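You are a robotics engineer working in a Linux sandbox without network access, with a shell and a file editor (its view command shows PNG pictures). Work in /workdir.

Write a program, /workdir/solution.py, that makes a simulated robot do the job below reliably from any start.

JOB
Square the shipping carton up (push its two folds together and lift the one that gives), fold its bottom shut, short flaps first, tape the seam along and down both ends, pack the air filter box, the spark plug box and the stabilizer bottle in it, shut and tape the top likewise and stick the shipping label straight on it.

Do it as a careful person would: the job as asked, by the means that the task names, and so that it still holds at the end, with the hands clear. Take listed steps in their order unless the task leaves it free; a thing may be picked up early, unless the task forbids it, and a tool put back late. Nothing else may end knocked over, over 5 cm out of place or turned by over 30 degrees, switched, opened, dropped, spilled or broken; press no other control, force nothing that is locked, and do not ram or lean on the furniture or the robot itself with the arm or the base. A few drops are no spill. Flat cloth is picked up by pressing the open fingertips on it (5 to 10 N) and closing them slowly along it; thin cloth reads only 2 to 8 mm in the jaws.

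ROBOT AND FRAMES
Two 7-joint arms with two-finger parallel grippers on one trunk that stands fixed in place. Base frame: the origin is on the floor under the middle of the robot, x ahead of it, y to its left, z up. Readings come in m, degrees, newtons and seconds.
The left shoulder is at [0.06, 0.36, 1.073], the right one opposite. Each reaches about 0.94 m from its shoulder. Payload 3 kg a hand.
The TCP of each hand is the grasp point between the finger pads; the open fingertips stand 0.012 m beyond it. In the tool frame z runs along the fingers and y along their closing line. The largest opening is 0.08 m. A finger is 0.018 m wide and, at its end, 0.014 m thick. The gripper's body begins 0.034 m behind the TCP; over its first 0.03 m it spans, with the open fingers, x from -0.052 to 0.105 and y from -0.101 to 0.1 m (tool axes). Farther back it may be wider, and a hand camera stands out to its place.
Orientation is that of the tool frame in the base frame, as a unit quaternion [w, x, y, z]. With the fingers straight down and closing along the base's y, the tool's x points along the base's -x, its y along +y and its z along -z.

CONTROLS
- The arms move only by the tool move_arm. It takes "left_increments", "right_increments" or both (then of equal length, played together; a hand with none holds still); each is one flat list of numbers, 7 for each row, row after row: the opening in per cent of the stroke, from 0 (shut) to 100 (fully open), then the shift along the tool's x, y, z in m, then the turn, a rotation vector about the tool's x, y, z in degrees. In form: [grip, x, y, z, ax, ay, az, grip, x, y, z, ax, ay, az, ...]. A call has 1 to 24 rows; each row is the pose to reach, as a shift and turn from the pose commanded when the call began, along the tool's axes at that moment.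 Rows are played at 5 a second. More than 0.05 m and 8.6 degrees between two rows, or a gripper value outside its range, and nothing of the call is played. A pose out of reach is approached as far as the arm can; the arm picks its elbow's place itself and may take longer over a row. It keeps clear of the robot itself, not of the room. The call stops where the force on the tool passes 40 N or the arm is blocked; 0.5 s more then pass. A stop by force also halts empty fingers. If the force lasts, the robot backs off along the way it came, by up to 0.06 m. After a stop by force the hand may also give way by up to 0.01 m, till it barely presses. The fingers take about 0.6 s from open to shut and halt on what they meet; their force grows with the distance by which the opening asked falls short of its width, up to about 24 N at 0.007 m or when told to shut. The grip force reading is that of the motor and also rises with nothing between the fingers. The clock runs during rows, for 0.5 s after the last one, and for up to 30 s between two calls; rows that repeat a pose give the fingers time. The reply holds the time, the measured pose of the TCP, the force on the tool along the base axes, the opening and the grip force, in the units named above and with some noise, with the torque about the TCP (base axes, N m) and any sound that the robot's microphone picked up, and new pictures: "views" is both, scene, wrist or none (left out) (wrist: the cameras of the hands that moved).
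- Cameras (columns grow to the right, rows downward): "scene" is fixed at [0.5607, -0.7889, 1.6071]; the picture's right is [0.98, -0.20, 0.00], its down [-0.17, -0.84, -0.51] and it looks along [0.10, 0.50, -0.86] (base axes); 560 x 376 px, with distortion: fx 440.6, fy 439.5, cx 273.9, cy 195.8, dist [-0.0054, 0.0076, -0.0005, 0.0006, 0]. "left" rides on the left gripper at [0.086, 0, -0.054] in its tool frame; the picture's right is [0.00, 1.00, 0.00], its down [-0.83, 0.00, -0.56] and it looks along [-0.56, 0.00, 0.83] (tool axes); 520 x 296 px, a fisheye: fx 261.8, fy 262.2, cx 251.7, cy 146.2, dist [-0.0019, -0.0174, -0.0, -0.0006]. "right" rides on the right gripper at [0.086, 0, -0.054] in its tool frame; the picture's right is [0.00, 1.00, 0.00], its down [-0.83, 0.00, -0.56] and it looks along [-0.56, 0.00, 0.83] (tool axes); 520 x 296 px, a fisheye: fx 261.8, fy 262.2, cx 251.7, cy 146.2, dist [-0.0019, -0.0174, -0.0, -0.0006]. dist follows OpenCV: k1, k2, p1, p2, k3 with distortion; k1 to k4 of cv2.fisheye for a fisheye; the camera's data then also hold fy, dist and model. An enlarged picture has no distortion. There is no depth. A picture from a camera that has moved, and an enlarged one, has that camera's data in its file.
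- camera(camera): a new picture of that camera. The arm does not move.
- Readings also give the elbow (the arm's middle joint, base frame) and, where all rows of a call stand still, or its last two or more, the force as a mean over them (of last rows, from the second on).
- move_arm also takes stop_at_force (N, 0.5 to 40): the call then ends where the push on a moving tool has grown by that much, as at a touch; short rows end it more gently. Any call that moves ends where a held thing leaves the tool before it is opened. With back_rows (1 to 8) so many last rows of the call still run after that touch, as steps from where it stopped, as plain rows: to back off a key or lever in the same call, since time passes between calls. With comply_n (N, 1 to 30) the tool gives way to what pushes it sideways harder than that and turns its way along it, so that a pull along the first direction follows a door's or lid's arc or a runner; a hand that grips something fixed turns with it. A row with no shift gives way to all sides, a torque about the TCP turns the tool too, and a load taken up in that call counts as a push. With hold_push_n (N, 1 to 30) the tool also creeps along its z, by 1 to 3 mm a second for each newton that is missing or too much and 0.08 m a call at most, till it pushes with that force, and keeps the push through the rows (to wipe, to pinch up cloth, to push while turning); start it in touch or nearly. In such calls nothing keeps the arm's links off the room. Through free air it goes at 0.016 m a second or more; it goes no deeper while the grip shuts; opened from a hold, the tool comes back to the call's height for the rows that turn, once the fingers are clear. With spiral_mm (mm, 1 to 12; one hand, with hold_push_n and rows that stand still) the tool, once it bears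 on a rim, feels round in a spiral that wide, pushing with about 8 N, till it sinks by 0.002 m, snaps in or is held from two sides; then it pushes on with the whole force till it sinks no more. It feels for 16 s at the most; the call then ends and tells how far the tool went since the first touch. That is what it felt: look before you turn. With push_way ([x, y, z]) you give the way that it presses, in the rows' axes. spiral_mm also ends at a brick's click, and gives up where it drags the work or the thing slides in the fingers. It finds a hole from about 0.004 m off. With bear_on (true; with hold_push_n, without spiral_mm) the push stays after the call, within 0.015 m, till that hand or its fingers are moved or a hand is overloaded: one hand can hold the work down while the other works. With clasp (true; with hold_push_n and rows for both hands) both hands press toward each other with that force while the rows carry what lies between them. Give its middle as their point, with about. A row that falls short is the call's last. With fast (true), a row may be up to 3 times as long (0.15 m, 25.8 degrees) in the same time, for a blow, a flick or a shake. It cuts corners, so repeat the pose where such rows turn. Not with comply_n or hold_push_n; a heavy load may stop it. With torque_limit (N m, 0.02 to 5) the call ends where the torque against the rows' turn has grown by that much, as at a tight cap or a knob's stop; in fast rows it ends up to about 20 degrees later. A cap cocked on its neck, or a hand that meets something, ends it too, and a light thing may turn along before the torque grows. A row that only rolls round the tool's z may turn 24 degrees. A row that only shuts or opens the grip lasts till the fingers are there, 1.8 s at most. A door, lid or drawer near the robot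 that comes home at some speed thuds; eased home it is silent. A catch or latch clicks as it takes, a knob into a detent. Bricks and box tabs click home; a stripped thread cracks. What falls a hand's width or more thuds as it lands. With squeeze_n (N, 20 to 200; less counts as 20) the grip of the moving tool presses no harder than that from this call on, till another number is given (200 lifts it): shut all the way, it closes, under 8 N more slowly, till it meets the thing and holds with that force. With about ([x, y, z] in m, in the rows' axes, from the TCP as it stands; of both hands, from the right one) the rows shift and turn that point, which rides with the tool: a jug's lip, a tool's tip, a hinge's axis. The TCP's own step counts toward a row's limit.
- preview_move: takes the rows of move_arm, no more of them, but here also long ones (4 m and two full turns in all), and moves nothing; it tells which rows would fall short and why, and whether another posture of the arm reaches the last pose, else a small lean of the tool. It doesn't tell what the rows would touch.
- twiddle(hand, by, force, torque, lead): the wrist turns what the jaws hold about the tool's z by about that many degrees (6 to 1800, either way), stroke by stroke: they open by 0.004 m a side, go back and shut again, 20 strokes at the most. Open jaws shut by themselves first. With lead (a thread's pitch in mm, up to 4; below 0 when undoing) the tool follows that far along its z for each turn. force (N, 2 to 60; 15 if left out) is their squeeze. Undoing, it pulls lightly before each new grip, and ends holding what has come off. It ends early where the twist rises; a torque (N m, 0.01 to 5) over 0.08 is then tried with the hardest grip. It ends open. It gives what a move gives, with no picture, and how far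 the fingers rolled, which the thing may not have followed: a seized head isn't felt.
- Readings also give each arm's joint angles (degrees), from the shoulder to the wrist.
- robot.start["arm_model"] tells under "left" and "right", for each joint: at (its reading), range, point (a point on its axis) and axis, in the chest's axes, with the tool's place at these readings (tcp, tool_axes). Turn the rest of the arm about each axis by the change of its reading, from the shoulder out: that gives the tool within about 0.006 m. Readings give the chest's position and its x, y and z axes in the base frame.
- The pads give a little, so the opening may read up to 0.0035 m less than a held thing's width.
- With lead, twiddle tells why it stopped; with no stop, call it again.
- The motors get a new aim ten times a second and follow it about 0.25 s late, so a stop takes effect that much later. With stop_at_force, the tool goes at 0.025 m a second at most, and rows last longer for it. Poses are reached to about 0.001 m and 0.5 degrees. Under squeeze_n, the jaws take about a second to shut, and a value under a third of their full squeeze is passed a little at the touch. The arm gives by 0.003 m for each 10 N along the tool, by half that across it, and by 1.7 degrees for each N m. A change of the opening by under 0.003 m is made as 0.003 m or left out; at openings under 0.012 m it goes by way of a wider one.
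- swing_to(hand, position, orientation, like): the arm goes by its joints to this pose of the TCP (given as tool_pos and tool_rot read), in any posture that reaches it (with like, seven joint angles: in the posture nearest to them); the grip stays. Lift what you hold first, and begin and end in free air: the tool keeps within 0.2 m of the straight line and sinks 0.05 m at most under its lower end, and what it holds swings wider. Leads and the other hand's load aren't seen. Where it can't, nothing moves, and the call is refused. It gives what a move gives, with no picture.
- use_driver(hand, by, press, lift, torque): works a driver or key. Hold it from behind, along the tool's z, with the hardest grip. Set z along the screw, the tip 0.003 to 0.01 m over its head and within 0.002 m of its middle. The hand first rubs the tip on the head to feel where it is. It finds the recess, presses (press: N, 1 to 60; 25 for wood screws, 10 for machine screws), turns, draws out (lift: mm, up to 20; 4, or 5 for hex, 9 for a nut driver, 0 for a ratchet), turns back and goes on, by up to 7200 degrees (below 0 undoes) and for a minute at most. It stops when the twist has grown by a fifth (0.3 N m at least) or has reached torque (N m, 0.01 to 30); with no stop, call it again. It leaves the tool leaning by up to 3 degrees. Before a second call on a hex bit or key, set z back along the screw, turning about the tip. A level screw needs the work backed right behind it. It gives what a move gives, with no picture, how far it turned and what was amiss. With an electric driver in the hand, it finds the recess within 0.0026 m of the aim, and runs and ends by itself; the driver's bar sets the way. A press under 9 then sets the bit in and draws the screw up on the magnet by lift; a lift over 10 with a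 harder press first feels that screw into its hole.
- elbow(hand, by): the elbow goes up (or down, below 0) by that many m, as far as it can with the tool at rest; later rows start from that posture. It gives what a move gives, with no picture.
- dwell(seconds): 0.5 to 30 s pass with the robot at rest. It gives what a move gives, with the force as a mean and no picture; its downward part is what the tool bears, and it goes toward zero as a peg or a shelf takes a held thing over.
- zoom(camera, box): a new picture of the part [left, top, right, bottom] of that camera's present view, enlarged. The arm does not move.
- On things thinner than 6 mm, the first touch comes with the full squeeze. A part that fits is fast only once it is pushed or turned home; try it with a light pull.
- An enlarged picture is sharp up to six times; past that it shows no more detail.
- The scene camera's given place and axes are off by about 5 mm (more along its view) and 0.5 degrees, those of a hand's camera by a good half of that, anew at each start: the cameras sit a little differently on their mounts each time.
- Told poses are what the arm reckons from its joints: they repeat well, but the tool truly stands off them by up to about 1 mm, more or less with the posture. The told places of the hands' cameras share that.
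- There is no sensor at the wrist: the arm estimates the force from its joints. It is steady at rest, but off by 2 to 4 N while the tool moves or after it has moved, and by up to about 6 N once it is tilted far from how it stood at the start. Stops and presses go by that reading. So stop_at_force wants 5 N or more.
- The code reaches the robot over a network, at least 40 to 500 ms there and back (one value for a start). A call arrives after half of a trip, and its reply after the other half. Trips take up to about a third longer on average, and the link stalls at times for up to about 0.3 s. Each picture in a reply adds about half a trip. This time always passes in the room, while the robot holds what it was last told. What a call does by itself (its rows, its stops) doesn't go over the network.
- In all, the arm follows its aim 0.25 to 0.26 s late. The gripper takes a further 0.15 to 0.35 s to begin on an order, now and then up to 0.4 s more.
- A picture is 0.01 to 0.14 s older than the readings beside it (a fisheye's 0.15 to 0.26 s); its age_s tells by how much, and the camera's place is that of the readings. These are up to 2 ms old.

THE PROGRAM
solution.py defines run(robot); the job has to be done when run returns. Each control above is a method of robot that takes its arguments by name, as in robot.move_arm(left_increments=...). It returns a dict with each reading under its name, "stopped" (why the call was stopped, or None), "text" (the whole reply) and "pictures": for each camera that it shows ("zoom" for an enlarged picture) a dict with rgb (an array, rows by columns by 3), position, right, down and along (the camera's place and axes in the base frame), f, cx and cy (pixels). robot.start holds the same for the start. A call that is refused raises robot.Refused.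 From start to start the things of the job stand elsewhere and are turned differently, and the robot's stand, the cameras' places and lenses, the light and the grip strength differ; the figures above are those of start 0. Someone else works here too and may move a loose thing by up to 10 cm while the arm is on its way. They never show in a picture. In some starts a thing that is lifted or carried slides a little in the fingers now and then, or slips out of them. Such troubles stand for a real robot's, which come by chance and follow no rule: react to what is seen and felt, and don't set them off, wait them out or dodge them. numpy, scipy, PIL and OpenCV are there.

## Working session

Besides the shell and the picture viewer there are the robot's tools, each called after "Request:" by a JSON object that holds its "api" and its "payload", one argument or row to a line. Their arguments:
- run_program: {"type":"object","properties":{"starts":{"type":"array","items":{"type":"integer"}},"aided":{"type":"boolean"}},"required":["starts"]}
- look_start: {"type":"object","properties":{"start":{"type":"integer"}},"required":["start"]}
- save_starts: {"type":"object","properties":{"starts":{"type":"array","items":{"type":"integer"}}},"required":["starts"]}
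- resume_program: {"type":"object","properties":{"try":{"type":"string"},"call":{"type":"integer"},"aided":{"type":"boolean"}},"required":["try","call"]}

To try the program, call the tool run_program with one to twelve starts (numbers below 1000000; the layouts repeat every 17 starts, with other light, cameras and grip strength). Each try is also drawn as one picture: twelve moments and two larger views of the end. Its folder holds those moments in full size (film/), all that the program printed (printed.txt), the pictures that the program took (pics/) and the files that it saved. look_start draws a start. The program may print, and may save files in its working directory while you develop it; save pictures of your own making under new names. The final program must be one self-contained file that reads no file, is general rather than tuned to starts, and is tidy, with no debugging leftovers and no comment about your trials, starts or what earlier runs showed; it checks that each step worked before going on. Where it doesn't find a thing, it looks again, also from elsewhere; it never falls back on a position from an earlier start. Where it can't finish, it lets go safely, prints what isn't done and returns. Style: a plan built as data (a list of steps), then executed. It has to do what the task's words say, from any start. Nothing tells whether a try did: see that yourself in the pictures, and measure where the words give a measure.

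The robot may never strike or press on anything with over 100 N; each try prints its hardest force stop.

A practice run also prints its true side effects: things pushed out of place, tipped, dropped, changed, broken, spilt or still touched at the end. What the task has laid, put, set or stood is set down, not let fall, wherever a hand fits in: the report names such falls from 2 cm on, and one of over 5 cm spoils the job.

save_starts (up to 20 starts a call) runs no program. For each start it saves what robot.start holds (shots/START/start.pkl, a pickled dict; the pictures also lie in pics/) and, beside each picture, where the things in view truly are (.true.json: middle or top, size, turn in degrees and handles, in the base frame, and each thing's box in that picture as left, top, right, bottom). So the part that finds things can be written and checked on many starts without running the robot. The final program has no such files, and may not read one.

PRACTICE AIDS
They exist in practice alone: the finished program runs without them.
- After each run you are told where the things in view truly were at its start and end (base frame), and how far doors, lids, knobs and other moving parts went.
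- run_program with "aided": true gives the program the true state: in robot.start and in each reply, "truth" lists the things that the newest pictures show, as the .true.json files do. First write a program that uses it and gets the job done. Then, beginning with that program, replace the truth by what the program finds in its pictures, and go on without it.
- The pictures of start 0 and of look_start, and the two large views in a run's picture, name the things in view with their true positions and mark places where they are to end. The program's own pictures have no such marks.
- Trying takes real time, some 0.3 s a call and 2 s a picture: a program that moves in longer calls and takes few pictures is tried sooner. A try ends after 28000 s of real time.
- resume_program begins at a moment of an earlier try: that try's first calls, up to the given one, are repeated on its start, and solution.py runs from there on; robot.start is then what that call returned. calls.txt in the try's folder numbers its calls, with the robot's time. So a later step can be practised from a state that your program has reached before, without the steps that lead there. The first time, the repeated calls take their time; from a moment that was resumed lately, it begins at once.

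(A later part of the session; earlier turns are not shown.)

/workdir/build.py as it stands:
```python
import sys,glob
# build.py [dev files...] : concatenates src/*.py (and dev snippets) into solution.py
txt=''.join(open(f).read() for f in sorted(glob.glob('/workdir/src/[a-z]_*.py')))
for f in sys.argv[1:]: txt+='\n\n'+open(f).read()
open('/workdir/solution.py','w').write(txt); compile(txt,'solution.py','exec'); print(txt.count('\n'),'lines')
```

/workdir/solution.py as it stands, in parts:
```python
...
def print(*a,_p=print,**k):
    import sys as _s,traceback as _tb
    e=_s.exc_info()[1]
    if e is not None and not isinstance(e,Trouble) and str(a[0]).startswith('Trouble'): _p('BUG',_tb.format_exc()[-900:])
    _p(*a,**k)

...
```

```bash
cd /workdir && python3 build.py && cp -r src bak/src_101 && python3 - <<'E'
import ast,re,collections
src=open('/workdir/solution.py').read(); T=ast.parse(src)
words=collections.Counter(re.findall(r'[A-Za-z_]\w*',re.sub(r'""".*?"""','',src,flags=re.S)))
defs=set()
for n in ast.walk(T):
    if isinstance(n,(ast.FunctionDef,ast.ClassDef)): defs.add(n.name)
    if isinstance(n,ast.Name) and isinstance(n.ctx,ast.Store): defs.add(n.id)
    if isinstance(n,ast.Attribute) and isinstance(n.ctx,ast.Store): defs.add(n.attr)
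    if isinstance(n,ast.alias): defs.add(n.asname or n.name)
    if isinstance(n,ast.arg): defs.add(n.arg)
print('used once:',sorted(d for d in defs if words[d]<2))
print('long lines',sum(len(l)>130 for l in src.splitlines()),max(map(len,src.splitlines())))
print([l.strip()[:110] for l in src.splitlines() if re.search(r'open\(|pickle|print\(|\btruth\b|debug|TODO|trial|start \d',l)])
E
sed -n 1,150p solution.py
```

```text
2412 lines
used once: []
long lines 4 133
['print("Not done:", "; ".join(step.goal for step in plan[i:]))', 'print("Done.")', 'print(f"Trouble with \'{step.goal}\': {trouble}")']
"""Set up a shipping carton, pack it, tape it shut and label it, with two arms."""
import contextlib
import copy
import functools
import heapq
import itertools
from collections import namedtuple

import cv2
import numpy as np
from scipy.spatial.transform import Rotation

X, Y, Z = np.eye(3)
HANDS = ("left", "right")
OTHER = dict(zip(HANDS, HANDS[::-1]))
TABLE = 0.74


class Trouble(Exception):
    """A step did not go as it should."""


def require(condition, complaint):
    if not condition:
        raise Trouble(complaint)


# ---------------------------------------------------------------- geometry

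Pose = namedtuple("Pose", "p R grip", defaults=[None])
Box = namedtuple("Box", "c R half round", defaults=[False])


def unit(v):
    return np.asarray(v, float) / np.linalg.norm(v)


def cos_sin(degrees):
    return np.cos(np.radians(degrees)), np.sin(np.radians(degrees))


def blend(u, v, degrees):
    """The direction u, leant toward v by so many degrees."""
    c, s = cos_sin(degrees)
    return u * c + v * s


def heading(degrees):
    return blend(X, Y, degrees)


def bearing(v):
    return float(np.degrees(np.arctan2(v[1], v[0])))


def wrap(degrees, period=360):
    return (degrees + period / 2) % period - period / 2


def from_vector(v):
    return cv2.Rodrigues(np.asarray(v, float))[0]


def to_vector(R):
    return Rotation.from_matrix(R).as_rotvec()


def rot(axis, degrees):
    return from_vector(unit(axis) * np.radians(degrees))


def angle_between(A, B):
    return float(np.degrees(np.arccos(np.clip((np.trace(A.T @ B) - 1) / 2, -1, 1))))


def aim(z, x):
    """The tool frame with the fingers along z and the camera on the side of x."""
    z = unit(z)
    x = unit(x - z * (x @ z))
    return frame(x, cross(z, x))


def level(yaw):
    return frame(heading(yaw), heading(yaw + 90))


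def shifted(pose, by):
    return pose._replace(p=pose.p + by)


def backed(pose, distance):
    return shifted(pose, -distance * pose.R[:, 2])


def gripping(pose, grip):
    return pose._replace(grip=grip)


def compose(base, pose):
    """A pose that is given in the frame `base`, in the room's frame."""
    return Pose(base.p + base.R @ pose.p, base.R @ pose.R, pose.grip)


def relative(base, pose):
    """A pose in the room, in the frame `base`."""
    return Pose((pose.p - base.p) @ base.R, base.R.T @ pose.R, pose.grip)


def inverse(pose):
    return Pose(-pose.p @ pose.R, pose.R.T)


def cross(u, v):
    return np.array([u[1] * v[2] - u[2] * v[1], u[2] * v[0] - u[0] * v[2], u[0] * v[1] - u[1] * v[0]])


def frame(x, y):
    return np.array([x, y, cross(x, y)]).T


def block(c, R, *half):
    return Box(np.asarray(c, float), R, np.array(half))


def drum(c, R, radius, half_height):
    """A cylinder about the third axis of R."""
    return Box(np.asarray(c, float), R, np.array([radius, radius, half_height]), True)


def skin(box):
    """The corners of a box, or points round the rims of a cylinder."""
    rim = [heading(turn) for turn in range(0, 360, 30)] if box.round else [X + Y, X - Y, Y - X, -X - Y]
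    return box.c + (np.vstack([rim - Z, rim + Z]) * box.half) @ box.R.T


def at_height(p, z):
    return np.array([p[0], p[1], z])


def distance_to(box, points):
    """Signed distance of each point from a box."""
    d = np.abs((points - box.c) @ box.R)
    if box.round:
        d = np.stack([np.hypot(d[..., 0], d[..., 1]), d[..., 2]], -1) - box.half[1:]
    else:
        d = d - box.half
    return np.linalg.norm(np.maximum(d, 0), axis=-1) + np.minimum(d.max(-1), 0)


DOWN = aim(-Z, -X)
```

Request:
{"api": "run_program", "payload": {
  "starts": [73,79]
}}

```text
start 73: the program ran to its end; ended at 1160 s after 467 calls; force stops 0; side effects: none; picture: runs/101_start73/film.png
truly, at the start (base frame, m): shipping carton middle [0.759, -0.254, 0.742], turned -94.0 degrees; air filter box middle [0.601, 0.07, 0.756], turned 82.0 degrees; shipping carton inside top [0.715, -0.251, 0.818], turned -94.0 degrees; spark plug box middle [0.604, -0.158, 0.753], turned -117.0 degrees; stabilizer bottle middle [0.753, 0.153, 0.779], turned 19.0 degrees; shipping label middle [0.748, 0.01, 0.815], turned -66.0 degrees; label feeder middle [0.772, 0.021, 0.777], turned -66.0 degrees; shipping carton back bottom flap middle [0.659, -0.397, 0.751], turned to 0.0 degrees (shut 90.0, open 0.0); shipping carton right bottom flap middle [0.66, -0.432, 0.744], turned to -0.0 degrees (shut 90.0, open 0.0); shipping carton front bottom flap middle [0.671, -0.247, 0.742], turned to 0.0 degrees (shut 90.0, open 0.0); shipping carton left bottom flap middle [0.677, -0.212, 0.748], turned to 0.0 degrees (shut 90.0, open 0.0); shipping carton back wall middle [0.748, -0.403, 0.751], turned to 178.0 degrees (shut 90.0, open 0.0); shipping carton right wall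 middle [0.745, -0.439, 0.744], turned to 2.0 degrees (shut 90.0, open 0.0); shipping carton left wall middle [0.762, -0.219, 0.748], turned to 2.0 degrees (shut 90.0, open 0.0)
truly, at the end (base frame, m): shipping carton middle [0.65, -0.192, 0.792], turned 0.0 degrees; shipping label middle [0.649, -0.233, 0.845], turned -89.0 degrees; pawl block middle [0.69, 0.515, 0.748], turned -90.0 degrees
truly, parts that move: shipping carton back bottom flap turns from 90 (shut) to 0 (open) degrees: 0 at the start, 0 to 90.3 on the way, 90 at the end; shipping carton right bottom flap turns from 90 (shut) to 0 (open) degrees: -0 at the start, -0 to 143.8 on the way, 89.7 at the end; shipping carton front bottom flap turns from 90 (shut) to 0 (open) degrees: 0 at the start, -1.1 to 90.3 on the way, 90 at the end; shipping carton left bottom flap turns from 90 (shut) to 0 (open) degrees: 0 at the start, 0 to 140.4 on the way, 89.7 at the end; shipping carton back wall turns from 90 (shut) to 0 (open) degrees: 178 at the start, 45.2 to 178 on the way, 90.7 at the end; shipping carton right wall turns from 90 (shut) to 0 (open) degrees: 2 at the start, 2 to 134.8 on the way, 89.3 at the end; shipping carton left wall turns from 90 (shut) to 0 (open) degrees: 2 at the start, 2 to 134.8 on the way, 89.3 at the end; shipping carton back top flap turns from 90 (shut) to 0 (open) degrees: 0 at the start, -87.7 to 90.3 on the way, 90.2 at the end
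Trouble with 'clear a place to work': the spark plug box is not between the jaws
Done.

start 79: the program ran to its end; ended at 1322 s after 511 calls; force stops 0; side effects: none; picture: runs/101_start79/film.png
truly, at the start (base frame, m): shipping carton middle [0.764, -0.272, 0.742], turned -90.0 degrees; air filter box middle [0.619, -0.006, 0.756], turned -98.0 degrees; shipping carton inside top [0.72, -0.272, 0.818], turned -90.0 degrees; spark plug box middle [0.728, 0.008, 0.753], turned 104.0 degrees; stabilizer bottle middle [0.73, 0.099, 0.779], turned -145.0 degrees; shipping label middle [0.852, 0.109, 0.815], turned -62.0 degrees; shipping carton front bottom flap middle [0.676, -0.272, 0.742], turned to 0.0 degrees (shut 90.0, open 0.0); shipping carton left bottom flap middle [0.679, -0.237, 0.748], turned to 0.0 degrees (shut 90.0, open 0.0); shipping carton back bottom flap middle [0.676, -0.422, 0.751], turned to 0.0 degrees (shut 90.0, open 0.0); label feeder middle [0.875, 0.121, 0.777], turned -62.0 degrees
truly, at the end (base frame, m): shipping carton middle [0.689, -0.175, 0.792], turned 0.0 degrees; shipping label middle [0.688, -0.217, 0.845], turned -89.0 degrees
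truly, parts that move: shipping carton front bottom flap turns from 90 (shut) to 0 (open) degrees: 0 at the start, -1.8 to 90.3 on the way, 90 at the end; shipping carton left bottom flap turns from 90 (shut) to 0 (open) degrees: 0 at the start, 0 to 141 on the way, 89.7 at the end; shipping carton back bottom flap turns from 90 (shut) to 0 (open) degrees: 0 at the start, -0.7 to 90.3 on the way, 90 at the end; shipping carton back wall turns from 90 (shut) to 0 (open) degrees: 178 at the start, 45 to 178 on the way, 90.6 at the end; shipping carton left wall turns from 90 (shut) to 0 (open) degrees: 2 at the start, 2 to 135 on the way, 89.4 at the end; shipping carton left top flap turns from 90 (shut) to 0 (open) degrees: 0 at the start, -84.7 to 140.6 on the way, 90 at the end; shipping carton front top flap turns from 90 (shut) to 0 (open) degrees: 0 at the start, -86.1 to 90.3 on the way, 90.3 at the end; shipping carton back top flap turns from 90 (shut) to 0 (open) degrees: 0 at the start, -87.4 to 90.3 on the way, 90.2 at the end
Trouble with 'pack the spark plug box': the left arm stopped short (stopped in row 6 (left hand): the held thing left the tool; the commanded pose is now the measured one)
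Done.
```

```bash
cd /workdir && cp solution.py bak/solution_101.py && cat > dev/ends.py <<'E'
import sys,glob,cv2,numpy as np
ims=[]
for run in sorted(r for a in sys.argv[1:] for r in glob.glob(f'/workdir/runs/{a}*')):
    f=sorted(glob.glob(run+'/film/*.png')); a,b=(cv2.resize(cv2.imread(x)[:,22:-22],(372,250),interpolation=cv2.INTER_AREA) for x in (f[0],f[-1]))
    cv2.putText(a,run.split('/')[-1],(4,16),0,.55,(0,255,255),2); ims.append(np.hstack([a,b]))
while len(ims)%2: ims.append(0*ims[0])
cv2.imwrite('/workdir/v/ends.png',np.vstack([np.hstack(ims[i:i+2]) for i in range(0,len(ims),2)]))
E
ls runs/101_start73 runs/101_start73/pics | head -30; ls runs/101_start73/pics | wc -l
```

```text
runs/101_start73:
calls.txt
film
film.png
pics
printed.txt
solution.py

runs/101_start73/pics:
000_left.json
000_left.png
000_right.json
000_right.png
000_scene.json
000_scene.png
003_right.json
003_right.png
006_right.json
006_right.png
009_right.json
009_right.png
011_right.json
011_right.png
015_left.json
015_left.png
018_left.json
018_left.png
021_left.json
021_left.png
025_right.json
164
```

View /workdir/runs/101_start79/film.png

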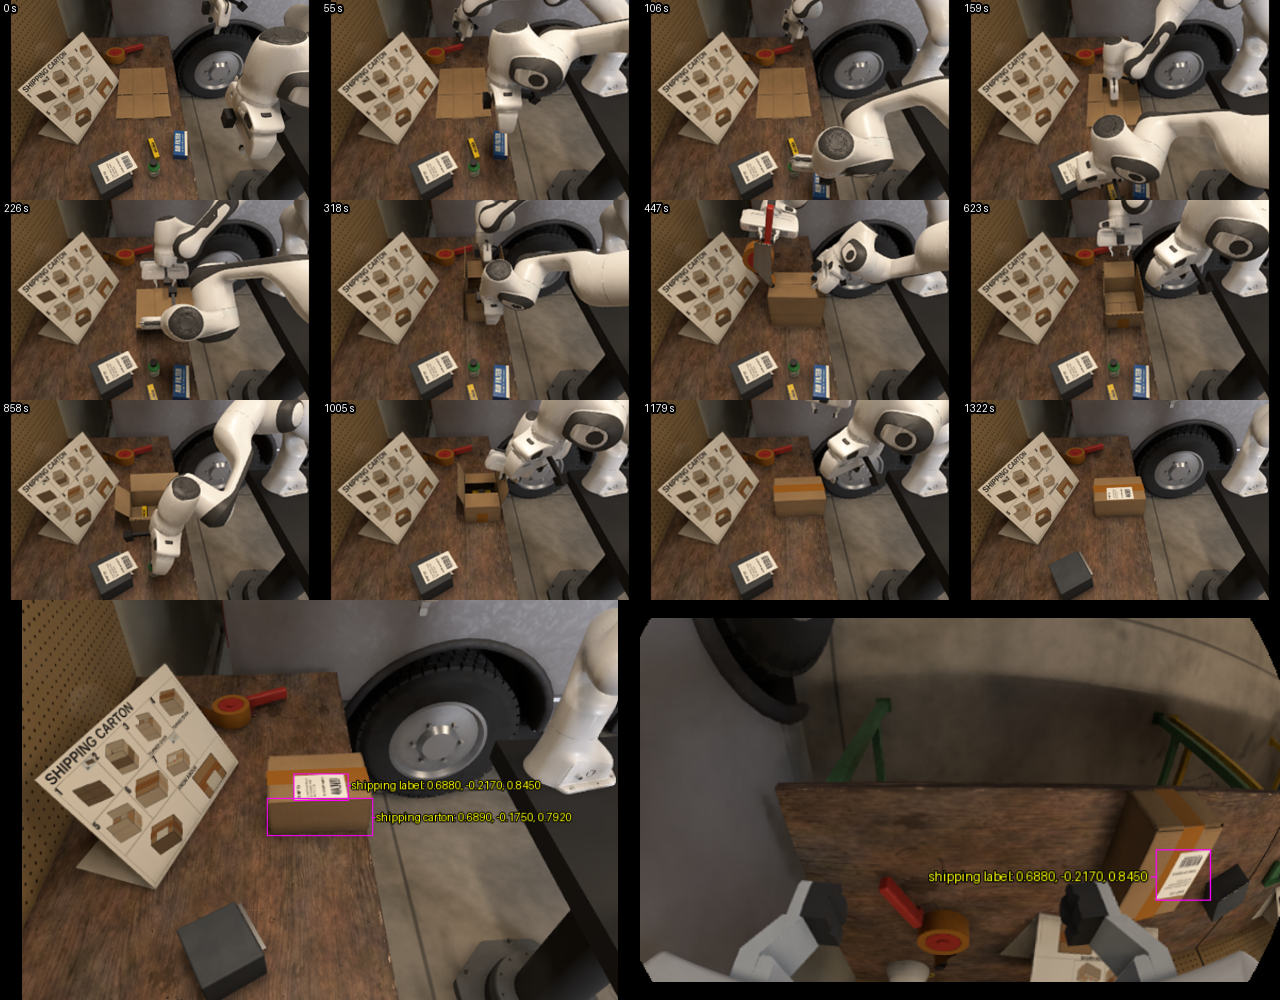

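View /workdir/runs/101_start73/film.png

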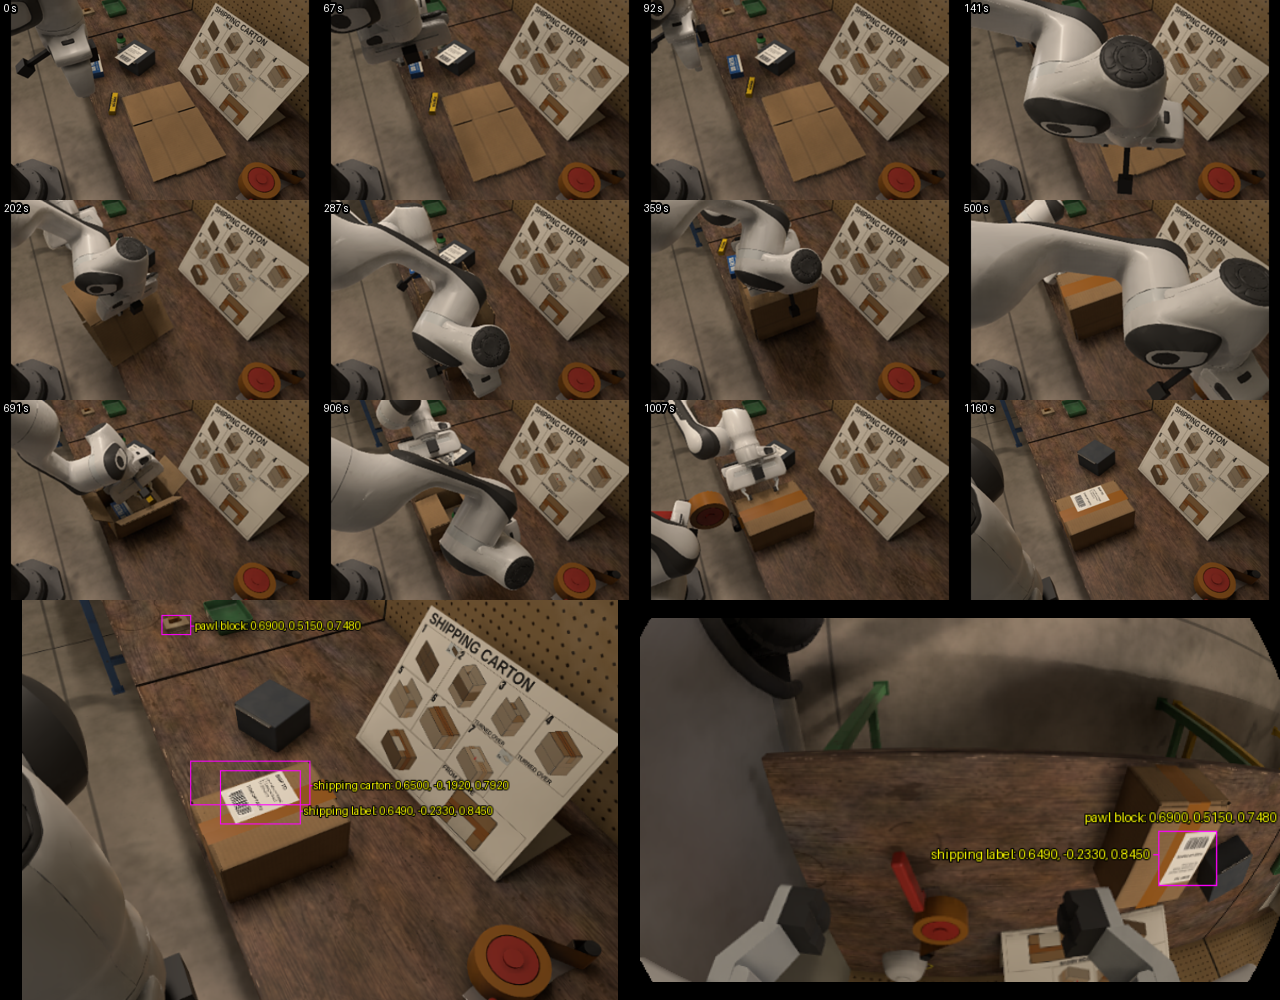

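Request:
{"api": "run_program", "payload": {
  "starts": [58,59,60,61,63,64,66,67]
}}

```text
start 58: the program ran to its end; ended at 1532 s after 536 calls; force stops 0; side effects: none; picture: runs/102_start58/film.png
truly, at the start (base frame, m): shipping carton middle [0.756, -0.314, 0.742], turned -94.0 degrees; air filter box middle [0.677, -0.052, 0.756], turned -168.0 degrees; shipping carton inside top [0.711, -0.31, 0.818], turned -94.0 degrees; spark plug box middle [0.717, -0.132, 0.753], turned -174.0 degrees; stabilizer bottle middle [0.655, 0.087, 0.779], turned 89.0 degrees; shipping label middle [0.876, -0.012, 0.815], turned -94.0 degrees; shipping carton back bottom flap middle [0.656, -0.457, 0.751], turned to 0.0 degrees (shut 90.0, open 0.0); label feeder middle [0.902, -0.014, 0.777], turned -94.0 degrees; shipping carton right bottom flap middle [0.658, -0.492, 0.744], turned to -0.0 degrees (shut 90.0, open 0.0); shipping carton front bottom flap middle [0.667, -0.307, 0.742], turned to 0.0 degrees (shut 90.0, open 0.0); shipping carton left bottom flap middle [0.674, -0.272, 0.748], turned to 0.0 degrees (shut 90.0, open 0.0); shipping carton back wall middle [0.745, -0.463, 0.751], turned to 178.0 degrees (shut 90.0, open 0.0); shipping carton right wall middle [0.742, -0.498, 0.744], turned to 2.0 degrees (shut 90.0, open 0.0); shipping carton left wall middle [0.758, -0.279, 0.748], turned to 2.0 degrees (shut 90.0, open 0.0); red tape gun middle [0.719, -0.648, 0.769], turned 7.0 degrees; shipping carton back top flap middle [0.833, -0.47, 0.751], turned to 0.0 degrees (shut 90.0, open 0.0)
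truly, at the end (base frame, m): shipping carton middle [0.652, -0.174, 0.792], turned 5.0 degrees; shipping label middle [0.655, -0.216, 0.845], turned -85.0 degrees; pawl block middle [0.69, 0.465, 0.748], turned -90.0 degrees; red tape gun middle [0.718, -0.646, 0.769], turned 7.0 degrees
truly, parts that move: shipping carton back bottom flap turns from 90 (shut) to 0 (open) degrees: 0 at the start, 0 to 90.3 on the way, 90 at the end; shipping carton right bottom flap turns from 90 (shut) to 0 (open) degrees: -0 at the start, -0 to 143.5 on the way, 89.7 at the end; shipping carton front bottom flap turns from 90 (shut) to 0 (open) degrees: 0 at the start, -1 to 90.3 on the way, 90 at the end; shipping carton left bottom flap turns from 90 (shut) to 0 (open) degrees: 0 at the start, 0 to 140.6 on the way, 89.7 at the end; shipping carton back wall turns from 90 (shut) to 0 (open) degrees: 178 at the start, 45.1 to 178 on the way, 91 at the end; shipping carton right wall turns from 90 (shut) to 0 (open) degrees: 2 at the start, 2 to 134.9 on the way, 89 at the end; shipping carton left wall turns from 90 (shut) to 0 (open) degrees: 2 at the start, 2 to 134.9 on the way, 89 at the end; shipping carton back top flap turns from 90 (shut) to 0 (open) degrees: 0 at the start, -86.5 to 90.3 on the way, 90.2 at the end
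Trouble with 'tape the bottom seam': the tape does not run from wall to wall
Done.

start 59: the program ran to its end; ended at 1251 s after 454 calls; force stops 0; side effects: none; picture: runs/102_start59/film.png
truly, at the start (base frame, m): shipping carton middle [0.682, -0.176, 0.742], turned -83.0 degrees; air filter box middle [0.781, 0.136, 0.756], turned 147.0 degrees; shipping carton inside top [0.638, -0.182, 0.818], turned -83.0 degrees; spark plug box middle [0.687, 0.017, 0.753], turned -120.0 degrees; stabilizer bottle middle [0.896, 0.199, 0.779], turned -169.0 degrees; shipping label middle [0.902, 0.042, 0.815], turned -87.0 degrees; shipping carton back bottom flap middle [0.612, -0.336, 0.751], turned to 0.0 degrees (shut 90.0, open 0.0); shipping carton back wall middle [0.7, -0.325, 0.751], turned to 178.0 degrees (shut 90.0, open 0.0); shipping carton front bottom flap middle [0.594, -0.187, 0.742], turned to 0.0 degrees (shut 90.0, open 0.0); shipping carton right bottom flap middle [0.62, -0.37, 0.744], turned to -0.0 degrees (shut 90.0, open 0.0); shipping carton left bottom flap middle [0.594, -0.152, 0.748], turned to 0.0 degrees (shut 90.0, open 0.0); shipping carton right wall middle [0.704, -0.36, 0.744], turned to 2.0 degrees (shut 90.0, open 0.0); shipping carton left wall middle [0.678, -0.141, 0.748], turned to 2.0 degrees (shut 90.0, open 0.0); shipping carton back top flap middle [0.788, -0.314, 0.751], turned to 0.0 degrees (shut 90.0, open 0.0); shipping carton front top flap middle [0.77, -0.166, 0.742], turned to 0.0 degrees (shut 90.0, open 0.0); shipping carton right top flap middle [0.789, -0.35, 0.744], turned to -0.0 degrees (shut 90.0, open 0.0)
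truly, at the end (base frame, m): shipping carton middle [0.681, -0.161, 0.792], turned 0.0 degrees; shipping label middle [0.679, -0.204, 0.845], turned -90.0 degrees
truly, parts that move: shipping carton back bottom flap turns from 90 (shut) to 0 (open) degrees: 0 at the start, 0 to 90.3 on the way, 90 at the end; shipping carton back wall turns from 90 (shut) to 0 (open) degrees: 178 at the start, 45 to 178 on the way, 90.6 at the end; shipping carton front bottom flap turns from 90 (shut) to 0 (open) degrees: 0 at the start, -0.7 to 90.3 on the way, 90 at the end; shipping carton right bottom flap turns from 90 (shut) to 0 (open) degrees: -0 at the start, -0 to 140.9 on the way, 89.7 at the end; shipping carton left bottom flap turns from 90 (shut) to 0 (open) degrees: 0 at the start, 0 to 141.8 on the way, 89.7 at the end; shipping carton right wall turns from 90 (shut) to 0 (open) degrees: 2 at the start, 2 to 135 on the way, 89.4 at the end; shipping carton left wall turns from 90 (shut) to 0 (open) degrees: 2 at the start, 2 to 135 on the way, 89.4 at the end; shipping carton back top flap turns from 90 (shut) to 0 (open) degrees: 0 at the start, -88 to 90.3 on the way, 90.2 at the end
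Done.

start 60: the program ran to its end; ended at 1399 s after 525 calls; force stops 1, the hardest at 40 N; side effects: none; picture: runs/102_start60/film.png
truly, at the start (base frame, m): shipping carton middle [0.694, -0.316, 0.742], turned -73.0 degrees; air filter box middle [0.688, -0.075, 0.756], turned 94.0 degrees; shipping carton inside top [0.652, -0.33, 0.818], turned -73.0 degrees; spark plug box middle [0.92, -0.175, 0.753], turned -134.0 degrees; stabilizer bottle middle [0.676, 0.045, 0.779], turned -7.0 degrees; shipping label middle [0.79, 0.017, 0.815], turned -82.0 degrees; shipping carton left bottom flap middle [0.603, -0.308, 0.748], turned to 0.0 degrees (shut 90.0, open 0.0); shipping carton front bottom flap middle [0.609, -0.343, 0.742], turned to 0.0 degrees (shut 90.0, open 0.0); shipping carton back bottom flap middle [0.654, -0.486, 0.751], turned to 0.0 degrees (shut 90.0, open 0.0); shipping carton left wall middle [0.684, -0.283, 0.748], turned to 2.0 degrees (shut 90.0, open 0.0); shipping carton back wall middle [0.739, -0.459, 0.751], turned to 178.0 degrees (shut 90.0, open 0.0); shipping carton left top flap middle [0.765, -0.258, 0.748], turned to 0.0 degrees (shut 90.0, open 0.0); shipping carton front top flap middle [0.779, -0.29, 0.742], turned to 0.0 degrees (shut 90.0, open 0.0); pawl block middle [0.74, 0.465, 0.748], turned -90.0 degrees; shipping carton back top flap middle [0.824, -0.433, 0.751], turned to 0.0 degrees (shut 90.0, open 0.0)
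truly, at the end (base frame, m): shipping carton middle [0.689, -0.172, 0.792], turned 0.0 degrees; shipping label middle [0.687, -0.214, 0.845], turned -90.0 degrees
truly, parts that move: shipping carton left bottom flap turns from 90 (shut) to 0 (open) degrees: 0 at the start, 0 to 139.3 on the way, 89.7 at the end; shipping carton front bottom flap turns from 90 (shut) to 0 (open) degrees: 0 at the start, -3.5 to 90.3 on the way, 90 at the end; shipping carton back bottom flap turns from 90 (shut) to 0 (open) degrees: 0 at the start, 0 to 90.3 on the way, 90 at the end; shipping carton left wall turns from 90 (shut) to 0 (open) degrees: 2 at the start, 2 to 134.7 on the way, 89.9 at the end; shipping carton back wall turns from 90 (shut) to 0 (open) degrees: 178 at the start, 45.3 to 178 on the way, 90.1 at the end; shipping carton left top flap turns from 90 (shut) to 0 (open) degrees: 0 at the start, -83.9 to 141.2 on the way, 90 at the end; shipping carton front top flap turns from 90 (shut) to 0 (open) degrees: 0 at the start, -86.5 to 90.3 on the way, 90.3 at the end; shipping carton back top flap turns from 90 (shut) to 0 (open) degrees: 0 at the start, -88.1 to 90.3 on the way, 90.2 at the end
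Trouble with 'lay the flat carton straight': could not lay the flat carton straight
Trouble with 'square the carton up': the left and right arm stopped short (stopped in row 6 (left hand): the force on the tool passed its limit at 40 N (the readings are from after the stop); the commanded pose is now the measured one)
Trouble with 'pack the stabilizer bottle': the stabilizer bottle is not where it was
Done.

start 61: the program ran to its end; ended at 1158 s after 481 calls; force stops 0; side effects: none; picture: runs/102_start61/film.png
truly, at the start (base frame, m): shipping carton middle [0.71, -0.28, 0.742], turned -90.0 degrees; air filter box middle [0.805, 0.106, 0.756], turned 30.0 degrees; shipping carton inside top [0.665, -0.28, 0.818], turned -90.0 degrees; spark plug box middle [0.739, -0.017, 0.753], turned -20.0 degrees; stabilizer bottle middle [0.67, 0.096, 0.779], turned -91.0 degrees; shipping label middle [0.85, -0.025, 0.815], turned -90.0 degrees; shipping carton back bottom flap middle [0.621, -0.43, 0.751], turned to 0.0 degrees (shut 90.0, open 0.0); shipping carton front bottom flap middle [0.621, -0.28, 0.742], turned to 0.0 degrees (shut 90.0, open 0.0); shipping carton left bottom flap middle [0.625, -0.245, 0.748], turned to 0.0 degrees (shut 90.0, open 0.0); shipping carton back wall middle [0.71, -0.43, 0.751], turned to 178.0 degrees (shut 90.0, open 0.0); shipping carton left wall middle [0.71, -0.245, 0.748], turned to 2.0 degrees (shut 90.0, open 0.0); shipping carton back top flap middle [0.799, -0.43, 0.751], turned to 0.0 degrees (shut 90.0, open 0.0); shipping carton front top flap middle [0.799, -0.28, 0.742], turned to 0.0 degrees (shut 90.0, open 0.0); shipping carton left top flap middle [0.795, -0.245, 0.748], turned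 to 0.0 degrees (shut 90.0, open 0.0); starter bolt middle [0.73, 0.735, 0.797], turned -90.0 degrees; pawl block middle [0.69, 0.465, 0.748], turned -90.0 degrees
truly, at the end (base frame, m): shipping carton middle [0.651, -0.182, 0.792], turned 5.0 degrees; shipping label middle [0.654, -0.224, 0.845], turned -85.0 degrees; pawl block middle [0.69, 0.465, 0.748], turned -90.0 degrees
truly, parts that move: shipping carton back bottom flap turns from 90 (shut) to 0 (open) degrees: 0 at the start, 0 to 90.3 on the way, 90 at the end; shipping carton front bottom flap turns from 90 (shut) to 0 (open) degrees: 0 at the start, -0.5 to 90.3 on the way, 90 at the end; shipping carton left bottom flap turns from 90 (shut) to 0 (open) degrees: 0 at the start, 0 to 141.7 on the way, 89.7 at the end; shipping carton back wall turns from 90 (shut) to 0 (open) degrees: 178 at the start, 45.1 to 178 on the way, 90.8 at the end; shipping carton left wall turns from 90 (shut) to 0 (open) degrees: 2 at the start, 2 to 134.9 on the way, 89.2 at the end; shipping carton back top flap turns from 90 (shut) to 0 (open) degrees: 0 at the start, -85.8 to 90.3 on the way, 90.2 at the end; shipping carton front top flap turns from 90 (shut) to 0 (open) degrees: 0 at the start, -86.3 to 90.3 on the way, 90.3 at the end; shipping carton left top flap turns from 90 (shut) to 0 (open) degrees: 0 at the start, -83 to 141.1 on the way, 90 at the end
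Trouble with 'lay the flat carton straight': could not lay the flat carton straight
Done.

start 63: the program ran to its end; ended at 1131 s after 458 calls; force stops 0; side effects: none; picture: runs/102_start63/film.png
truly, at the start (base frame, m): shipping carton middle [0.656, -0.221, 0.742], turned -93.0 degrees; air filter box middle [0.631, 0.018, 0.756], turned 40.0 degrees; shipping carton inside top [0.611, -0.218, 0.818], turned -93.0 degrees; spark plug box middle [0.736, 0.008, 0.753], turned 86.0 degrees; stabilizer bottle middle [0.81, 0.176, 0.779], turned -146.0 degrees; shipping label middle [0.83, 0.04, 0.815], turned -90.0 degrees; shipping carton back bottom flap middle [0.559, -0.366, 0.751], turned to 0.0 degrees (shut 90.0, open 0.0); shipping carton right bottom flap middle [0.562, -0.401, 0.744], turned to -0.0 degrees (shut 90.0, open 0.0); shipping carton front bottom flap middle [0.567, -0.216, 0.742], turned to 0.0 degrees (shut 90.0, open 0.0); shipping carton left bottom flap middle [0.573, -0.181, 0.748], turned to 0.0 degrees (shut 90.0, open 0.0); shipping carton back wall middle [0.648, -0.37, 0.751], turned to 178.0 degrees (shut 90.0, open 0.0); shipping carton right wall middle [0.646, -0.405, 0.744], turned to 2.0 degrees (shut 90.0, open 0.0); shipping carton left wall middle [0.657, -0.185, 0.748], turned to 2.0 degrees (shut 90.0, open 0.0); shipping carton back top flap middle [0.737, -0.375, 0.751], turned to 0.0 degrees (shut 90.0, open 0.0); shipping carton right top flap middle [0.731, -0.41, 0.744], turned to -0.0 degrees (shut 90.0, open 0.0); label feeder middle [0.856, 0.041, 0.777], turned -90.0 degrees
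truly, at the end (base frame, m): shipping carton middle [0.655, -0.153, 0.792], turned 5.0 degrees; shipping label middle [0.659, -0.193, 0.845], turned -85.0 degrees; pawl block middle [0.69, 0.515, 0.748], turned -90.0 degrees
truly, parts that move: shipping carton back bottom flap turns from 90 (shut) to 0 (open) degrees: 0 at the start, 0 to 90.3 on the way, 90 at the end; shipping carton right bottom flap turns from 90 (shut) to 0 (open) degrees: -0 at the start, -0 to 142.9 on the way, 89.7 at the end; shipping carton front bottom flap turns from 90 (shut) to 0 (open) degrees: 0 at the start, -0.1 to 90.3 on the way, 90 at the end; shipping carton left bottom flap turns from 90 (shut) to 0 (open) degrees: 0 at the start, 0 to 141.9 on the way, 89.7 at the end; shipping carton back wall turns from 90 (shut) to 0 (open) degrees: 178 at the start, 45 to 178 on the way, 90.4 at the end; shipping carton right wall turns from 90 (shut) to 0 (open) degrees: 2 at the start, 2 to 135 on the way, 89.6 at the end; shipping carton left wall turns from 90 (shut) to 0 (open) degrees: 2 at the start, 2 to 135 on the way, 89.6 at the end; shipping carton back top flap turns from 90 (shut) to 0 (open) degrees: 0 at the start, -87.3 to 90.3 on the way, 90.2 at the end
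Done.

start 64: the program ran to its end; ended at 1368 s after 490 calls; force stops 0; side effects: none; picture: runs/102_start64/film.png
truly, at the start (base frame, m): shipping carton middle [0.729, -0.199, 0.742], turned -116.0 degrees; air filter box middle [0.641, 0.086, 0.756], turned 139.0 degrees; shipping carton inside top [0.688, -0.18, 0.818], turned -116.0 degrees; spark plug box middle [0.743, 0.155, 0.753], turned 82.0 degrees; stabilizer bottle middle [0.605, 0.204, 0.779], turned 166.0 degrees; shipping label middle [0.903, 0.078, 0.815], turned -116.0 degrees; shipping carton back bottom flap middle [0.584, -0.296, 0.751], turned to 0.0 degrees (shut 90.0, open 0.0); shipping carton right bottom flap middle [0.572, -0.329, 0.744], turned to -0.0 degrees (shut 90.0, open 0.0); shipping carton front bottom flap middle [0.649, -0.161, 0.742], turned to 0.0 degrees (shut 90.0, open 0.0); shipping carton back wall middle [0.664, -0.334, 0.751], turned to 178.0 degrees (shut 90.0, open 0.0); shipping carton left bottom flap middle [0.667, -0.131, 0.748], turned to 0.0 degrees (shut 90.0, open 0.0); shipping carton left wall middle [0.744, -0.168, 0.748], turned to 2.0 degrees (shut 90.0, open 0.0); shipping carton back top flap middle [0.744, -0.373, 0.751], turned to 0.0 degrees (shut 90.0, open 0.0); shipping carton front top flap middle [0.809, -0.238, 0.742], turned to 0.0 degrees (shut 90.0, open 0.0); shipping carton left top flap middle [0.82, -0.205, 0.748], turned to 0.0 degrees (shut 90.0, open 0.0)
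truly, at the end (base frame, m): shipping carton middle [0.656, -0.15, 0.792], turned 5.0 degrees; shipping label middle [0.658, -0.193, 0.845], turned -85.0 degrees
truly, parts that move: shipping carton back bottom flap turns from 90 (shut) to 0 (open) degrees: 0 at the start, 0 to 90.3 on the way, 90 at the end; shipping carton right bottom flap turns from 90 (shut) to 0 (open) degrees: -0 at the start, -0 to 143.6 on the way, 89.7 at the end; shipping carton front bottom flap turns from 90 (shut) to 0 (open) degrees: 0 at the start, -0.6 to 90.3 on the way, 90 at the end; shipping carton back wall turns from 90 (shut) to 0 (open) degrees: 178 at the start, 45 to 178 on the way, 90.8 at the end; shipping carton left bottom flap turns from 90 (shut) to 0 (open) degrees: 0 at the start, 0 to 142.5 on the way, 89.7 at the end; shipping carton left wall turns from 90 (shut) to 0 (open) degrees: 2 at the start, 2 to 135 on the way, 89.2 at the end; shipping carton back top flap turns from 90 (shut) to 0 (open) degrees: 0 at the start, -86.8 to 90.3 on the way, 90.2 at the end; shipping carton front top flap turns from 90 (shut) to 0 (open) degrees: 0 at the start, -87 to 90.3 on the way, 90.3 at the end
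Trouble with 'lay the flat carton straight': could not lay the flat carton straight
Trouble with 'tape the bottom seam': the right arm stopped short (stopped in row 12 (right hand): the held thing left the tool; the commanded pose is now the measured one)
Trouble with 'pack the spark plug box': the spark plug box is not where it was
Done.

start 66: the program ran to its end; ended at 1145 s after 459 calls; force stops 0; side effects: none; picture: runs/102_start66/film.png
truly, at the start (base frame, m): shipping carton middle [0.678, -0.276, 0.742], turned -83.0 degrees; air filter box middle [0.661, -0.083, 0.756], turned 178.0 degrees; shipping carton inside top [0.633, -0.282, 0.818], turned -83.0 degrees; spark plug box middle [0.756, 0.087, 0.753], turned 1.0 degrees; stabilizer bottle middle [0.617, -0.006, 0.779], turned 87.0 degrees; shipping label middle [0.792, -0.081, 0.815], turned -84.0 degrees; shipping carton left bottom flap middle [0.589, -0.252, 0.748], turned to 0.0 degrees (shut 90.0, open 0.0); shipping carton front bottom flap middle [0.589, -0.287, 0.742], turned to 0.0 degrees (shut 90.0, open 0.0); shipping carton back bottom flap middle [0.608, -0.436, 0.751], turned to 0.0 degrees (shut 90.0, open 0.0); shipping carton left wall middle [0.673, -0.241, 0.748], turned to 2.0 degrees (shut 90.0, open 0.0); shipping carton right bottom flap middle [0.616, -0.47, 0.744], turned to -0.0 degrees (shut 90.0, open 0.0); shipping carton back wall middle [0.696, -0.425, 0.751], turned to 178.0 degrees (shut 90.0, open 0.0); shipping carton right wall middle [0.7, -0.46, 0.744], turned to 2.0 degrees (shut 90.0, open 0.0); shipping carton left top flap middle [0.758, -0.231, 0.748], turned to 0.0 degrees (shut 90.0, open 0.0); shipping carton front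 top flap middle [0.766, -0.265, 0.742], turned to 0.0 degrees (shut 90.0, open 0.0); shipping carton back top flap middle [0.784, -0.414, 0.751], turned to 0.0 degrees (shut 90.0, open 0.0)
truly, at the end (base frame, m): shipping carton middle [0.641, -0.234, 0.792], turned -1.0 degrees; shipping label middle [0.638, -0.275, 0.845], turned -90.0 degrees; shipping carton left top flap middle [0.568, -0.31, 0.839], turned to 90.0 degrees (shut 90.0, open 0.0); shipping carton back top flap middle [0.642, -0.35, 0.843], turned to 90.2 degrees (shut 90.0, open 0.0); pawl block middle [0.69, 0.465, 0.748], turned -90.0 degrees; shipping carton back wall middle [0.642, -0.388, 0.792], turned to 91.0 degrees (shut 90.0, open 0.0); shipping carton left wall middle [0.529, -0.31, 0.792], turned to 89.0 degrees (shut 90.0, open 0.0)
truly, parts that move: shipping carton left bottom flap turns from 90 (shut) to 0 (open) degrees: 0 at the start, 0 to 141.1 on the way, 89.7 at the end; shipping carton front bottom flap turns from 90 (shut) to 0 (open) degrees: 0 at the start, -0.9 to 90.3 on the way, 90 at the end; shipping carton back bottom flap turns from 90 (shut) to 0 (open) degrees: 0 at the start, -0.2 to 90.3 on the way, 90 at the end; shipping carton left wall turns from 90 (shut) to 0 (open) degrees: 2 at the start, 2 to 135 on the way, 89 at the end; shipping carton right bottom flap turns from 90 (shut) to 0 (open) degrees: -0 at the start, -0 to 144.5 on the way, 89.7 at the end; shipping carton back wall turns from 90 (shut) to 0 (open) degrees: 178 at the start, 45 to 178 on the way, 91 at the end; shipping carton right wall turns from 90 (shut) to 0 (open) degrees: 2 at the start, 2 to 135 on the way, 89 at the end; shipping carton left top flap turns from 90 (shut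) to 0 (open) degrees: 0 at the start, -83.7 to 140.9 on the way, 90 at the end
Done.

start 67: the program ran to its end; ended at 1341 s after 473 calls; force stops 0; side effects: none; picture: runs/102_start67/film.png
truly, at the start (base frame, m): shipping carton middle [0.71, -0.23, 0.742], turned -90.0 degrees; air filter box middle [0.631, 0.077, 0.756], turned -9.0 degrees; shipping carton inside top [0.665, -0.23, 0.818], turned -90.0 degrees; spark plug box middle [0.626, -0.032, 0.753], turned -31.0 degrees; stabilizer bottle middle [0.76, 0.157, 0.779], turned -172.0 degrees; shipping label middle [0.85, 0.025, 0.815], turned -90.0 degrees; shipping carton back bottom flap middle [0.621, -0.38, 0.751], turned to 0.0 degrees (shut 90.0, open 0.0); shipping carton right bottom flap middle [0.625, -0.415, 0.744], turned to -0.0 degrees (shut 90.0, open 0.0); shipping carton front bottom flap middle [0.621, -0.23, 0.742], turned to 0.0 degrees (shut 90.0, open 0.0); shipping carton left bottom flap middle [0.625, -0.195, 0.748], turned to 0.0 degrees (shut 90.0, open 0.0); shipping carton back wall middle [0.71, -0.38, 0.751], turned to 178.0 degrees (shut 90.0, open 0.0); shipping carton right wall middle [0.71, -0.416, 0.744], turned to 2.0 degrees (shut 90.0, open 0.0); shipping carton left wall middle [0.71, -0.195, 0.748], turned to 2.0 degrees (shut 90.0, open 0.0); label feeder middle [0.876, 0.025, 0.777], turned -90.0 degrees; pawl block middle [0.69, 0.515, 0.748], turned -90.0 degrees
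truly, at the end (base frame, m): shipping carton middle [0.655, -0.152, 0.792], turned 5.0 degrees; shipping label middle [0.655, -0.193, 0.845], turned -85.0 degrees; pawl block middle [0.69, 0.515, 0.748], turned -90.0 degrees
truly, parts that move: shipping carton back bottom flap turns from 90 (shut) to 0 (open) degrees: 0 at the start, 0 to 90.3 on the way, 90 at the end; shipping carton right bottom flap turns from 90 (shut) to 0 (open) degrees: -0 at the start, -0 to 141.9 on the way, 89.7 at the end; shipping carton front bottom flap turns from 90 (shut) to 0 (open) degrees: 0 at the start, -1.2 to 90.3 on the way, 90 at the end; shipping carton left bottom flap turns from 90 (shut) to 0 (open) degrees: 0 at the start, 0 to 142 on the way, 89.7 at the end; shipping carton back wall turns from 90 (shut) to 0 (open) degrees: 178 at the start, 45.1 to 178 on the way, 90.6 at the end; shipping carton right wall turns from 90 (shut) to 0 (open) degrees: 2 at the start, 2 to 134.9 on the way, 89.4 at the end; shipping carton left wall turns from 90 (shut) to 0 (open) degrees: 2 at the start, 2 to 134.9 on the way, 89.4 at the end; shipping carton back top flap turns from 90 (shut) to 0 (open) degrees: 0 at the start, -87 to 90.3 on the way, 90.2 at the end
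Done.
```

```bash
cd /workdir && python3 dev/ends.py 102 && head -5 runs/102_start58/calls.txt | cut -c1-200 && cat runs/102_start58/pics/003_right.json | cut -c1-600; ls runs/102_start58/pics | grep png | tr '\n' ' '
```

```text
1 3.8 s move_arm
2 6.0 s move_arm
3 6.4 s camera
4 10.7 s move_arm
5 11.1 s camera
000_left.png 000_right.png 000_scene.png 004_right.png 006_right.png 010_right.png 012_right.png 017_left.png 020_left.png 022_left.png 027_left.png 036_left.png 042_left.png 046_right.png 057_right.png 063_right.png 070_left.png 077_left.png 083_left.png 093_left.png 094_right.png 121_left.png 122_right.png 140_left.png 141_right.png 154_left.png 155_right.png 168_left.png 169_right.png 181_left.png 182_right.png 184_right.png 193_left.png 235_left.png 236_right.png 238_right.png 241_right.png 246_left.png 247_right.png 249_right.png 258_left.png 302_left.png 303_right.png 305_right.png 307_right.png 321_left.png 322_right.png 335_left.png 336_right.png 345_left.png 346_right.png 360_left.png 361_right.png 371_left.png 372_right.png 376_right.png 382_right.png 387_right.png 392_left.png 398_left.png 403_left.png 408_right.png 415_right.png 420_right.png 422_right.png 428_right.png 433_right.png 446_left.png 447_right.png 461_left.png 462_right.png 475_left.png 476_right.png 490_left.png 491_right.png 503_left.png 504_right.png 506_right.png 514_left.png 556_left.png 557_right.png 559_right.png 561_right.png 563_left.png 582_left.png 583_right.png 590_left.png 591_right.png cat: runs/102_start58/pics/003_right.json: No such file or directory
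```

View /workdir/v/ends.png

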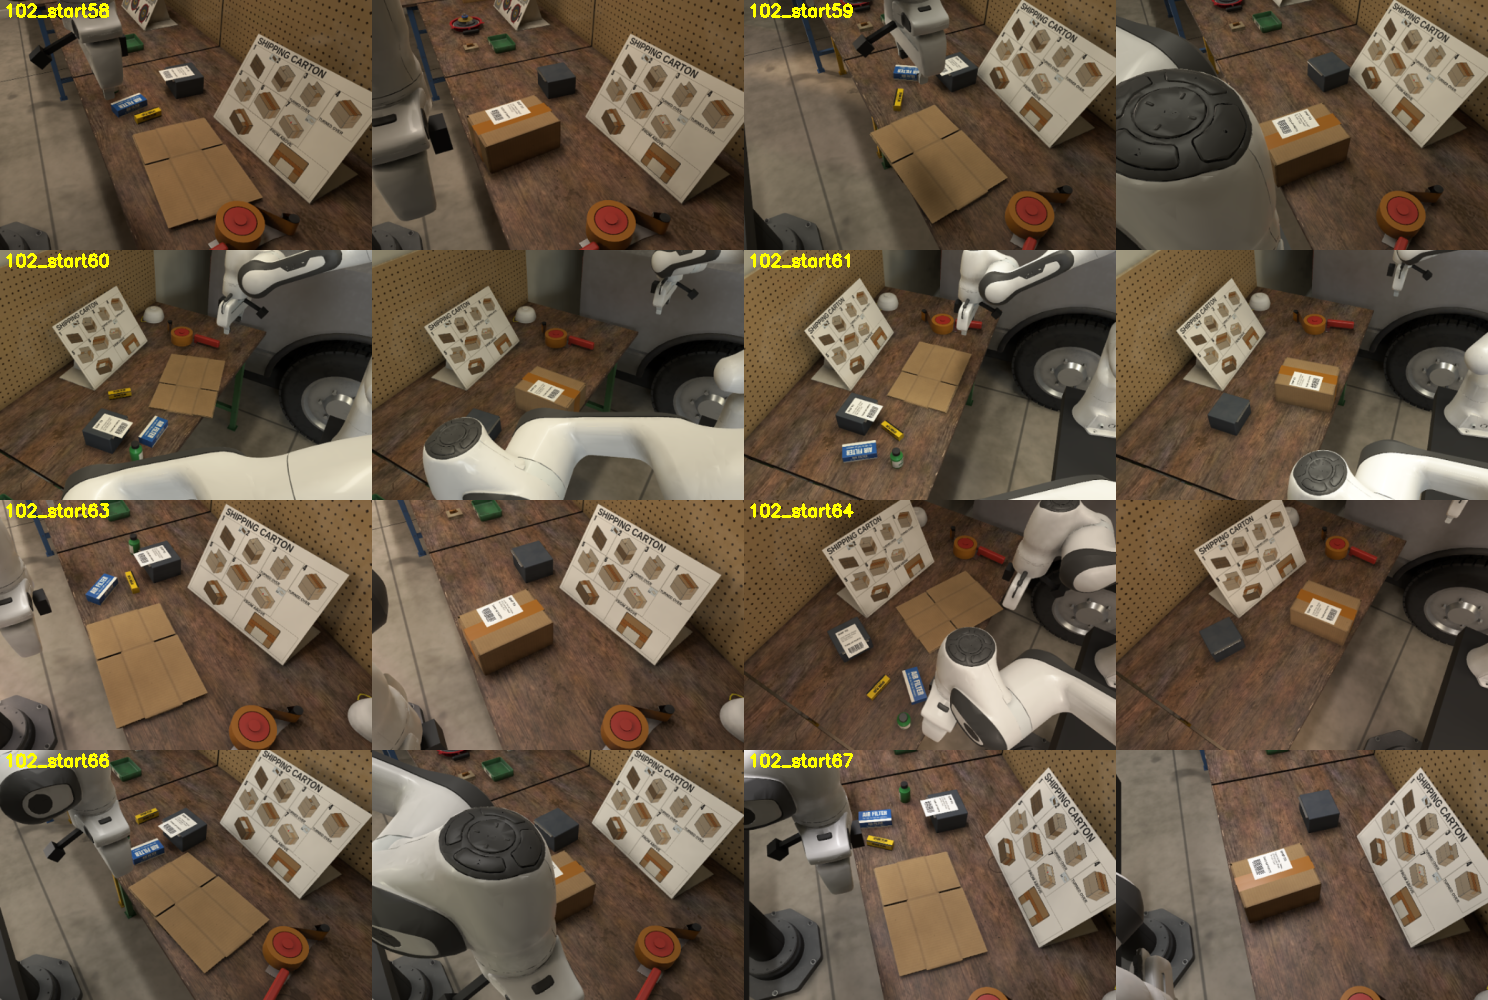

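```bash
cd /workdir && cat > dev/proof.py <<'E'
import sys,glob,cv2,numpy as np,os
rows=[]
for run in sorted(r for a in sys.argv[1:] for r in glob.glob(f'/workdir/runs/{a}*')):
    P=sorted((int(os.path.basename(f).split('_')[0]),f) for f in glob.glob(run+'/pics/*.png'))[3:]
    looks=[i for i in range(len(P)-1) if 'left' in P[i][1] and 'right' in P[i+1][1] and P[i+1][0]==P[i][0]+1]
    pick=[looks[-8]-1,looks[-6],looks[-6]+1,looks[-1],looks[-1]+1]
    ims=[cv2.imread(P[i][1])[10:236,100:410] for i in pick]
    ims=[np.clip(im*(200/np.percentile(im,95)),0,255).astype(np.uint8) for im in ims]
    row=np.hstack(ims); cv2.putText(row,run.split('/')[-1],(4,16),0,.55,(0,255,255),2); rows.append(row)
cv2.imwrite('/workdir/v/proof.png',np.vstack(rows))
E
python3 dev/proof.py 101 102_start5 102_start60 && cp v/proof.png v/proof1.png && python3 dev/proof.py 102_start61 102_start63 102_start64 102_start66 102_start67
```

```text
(no output)
```

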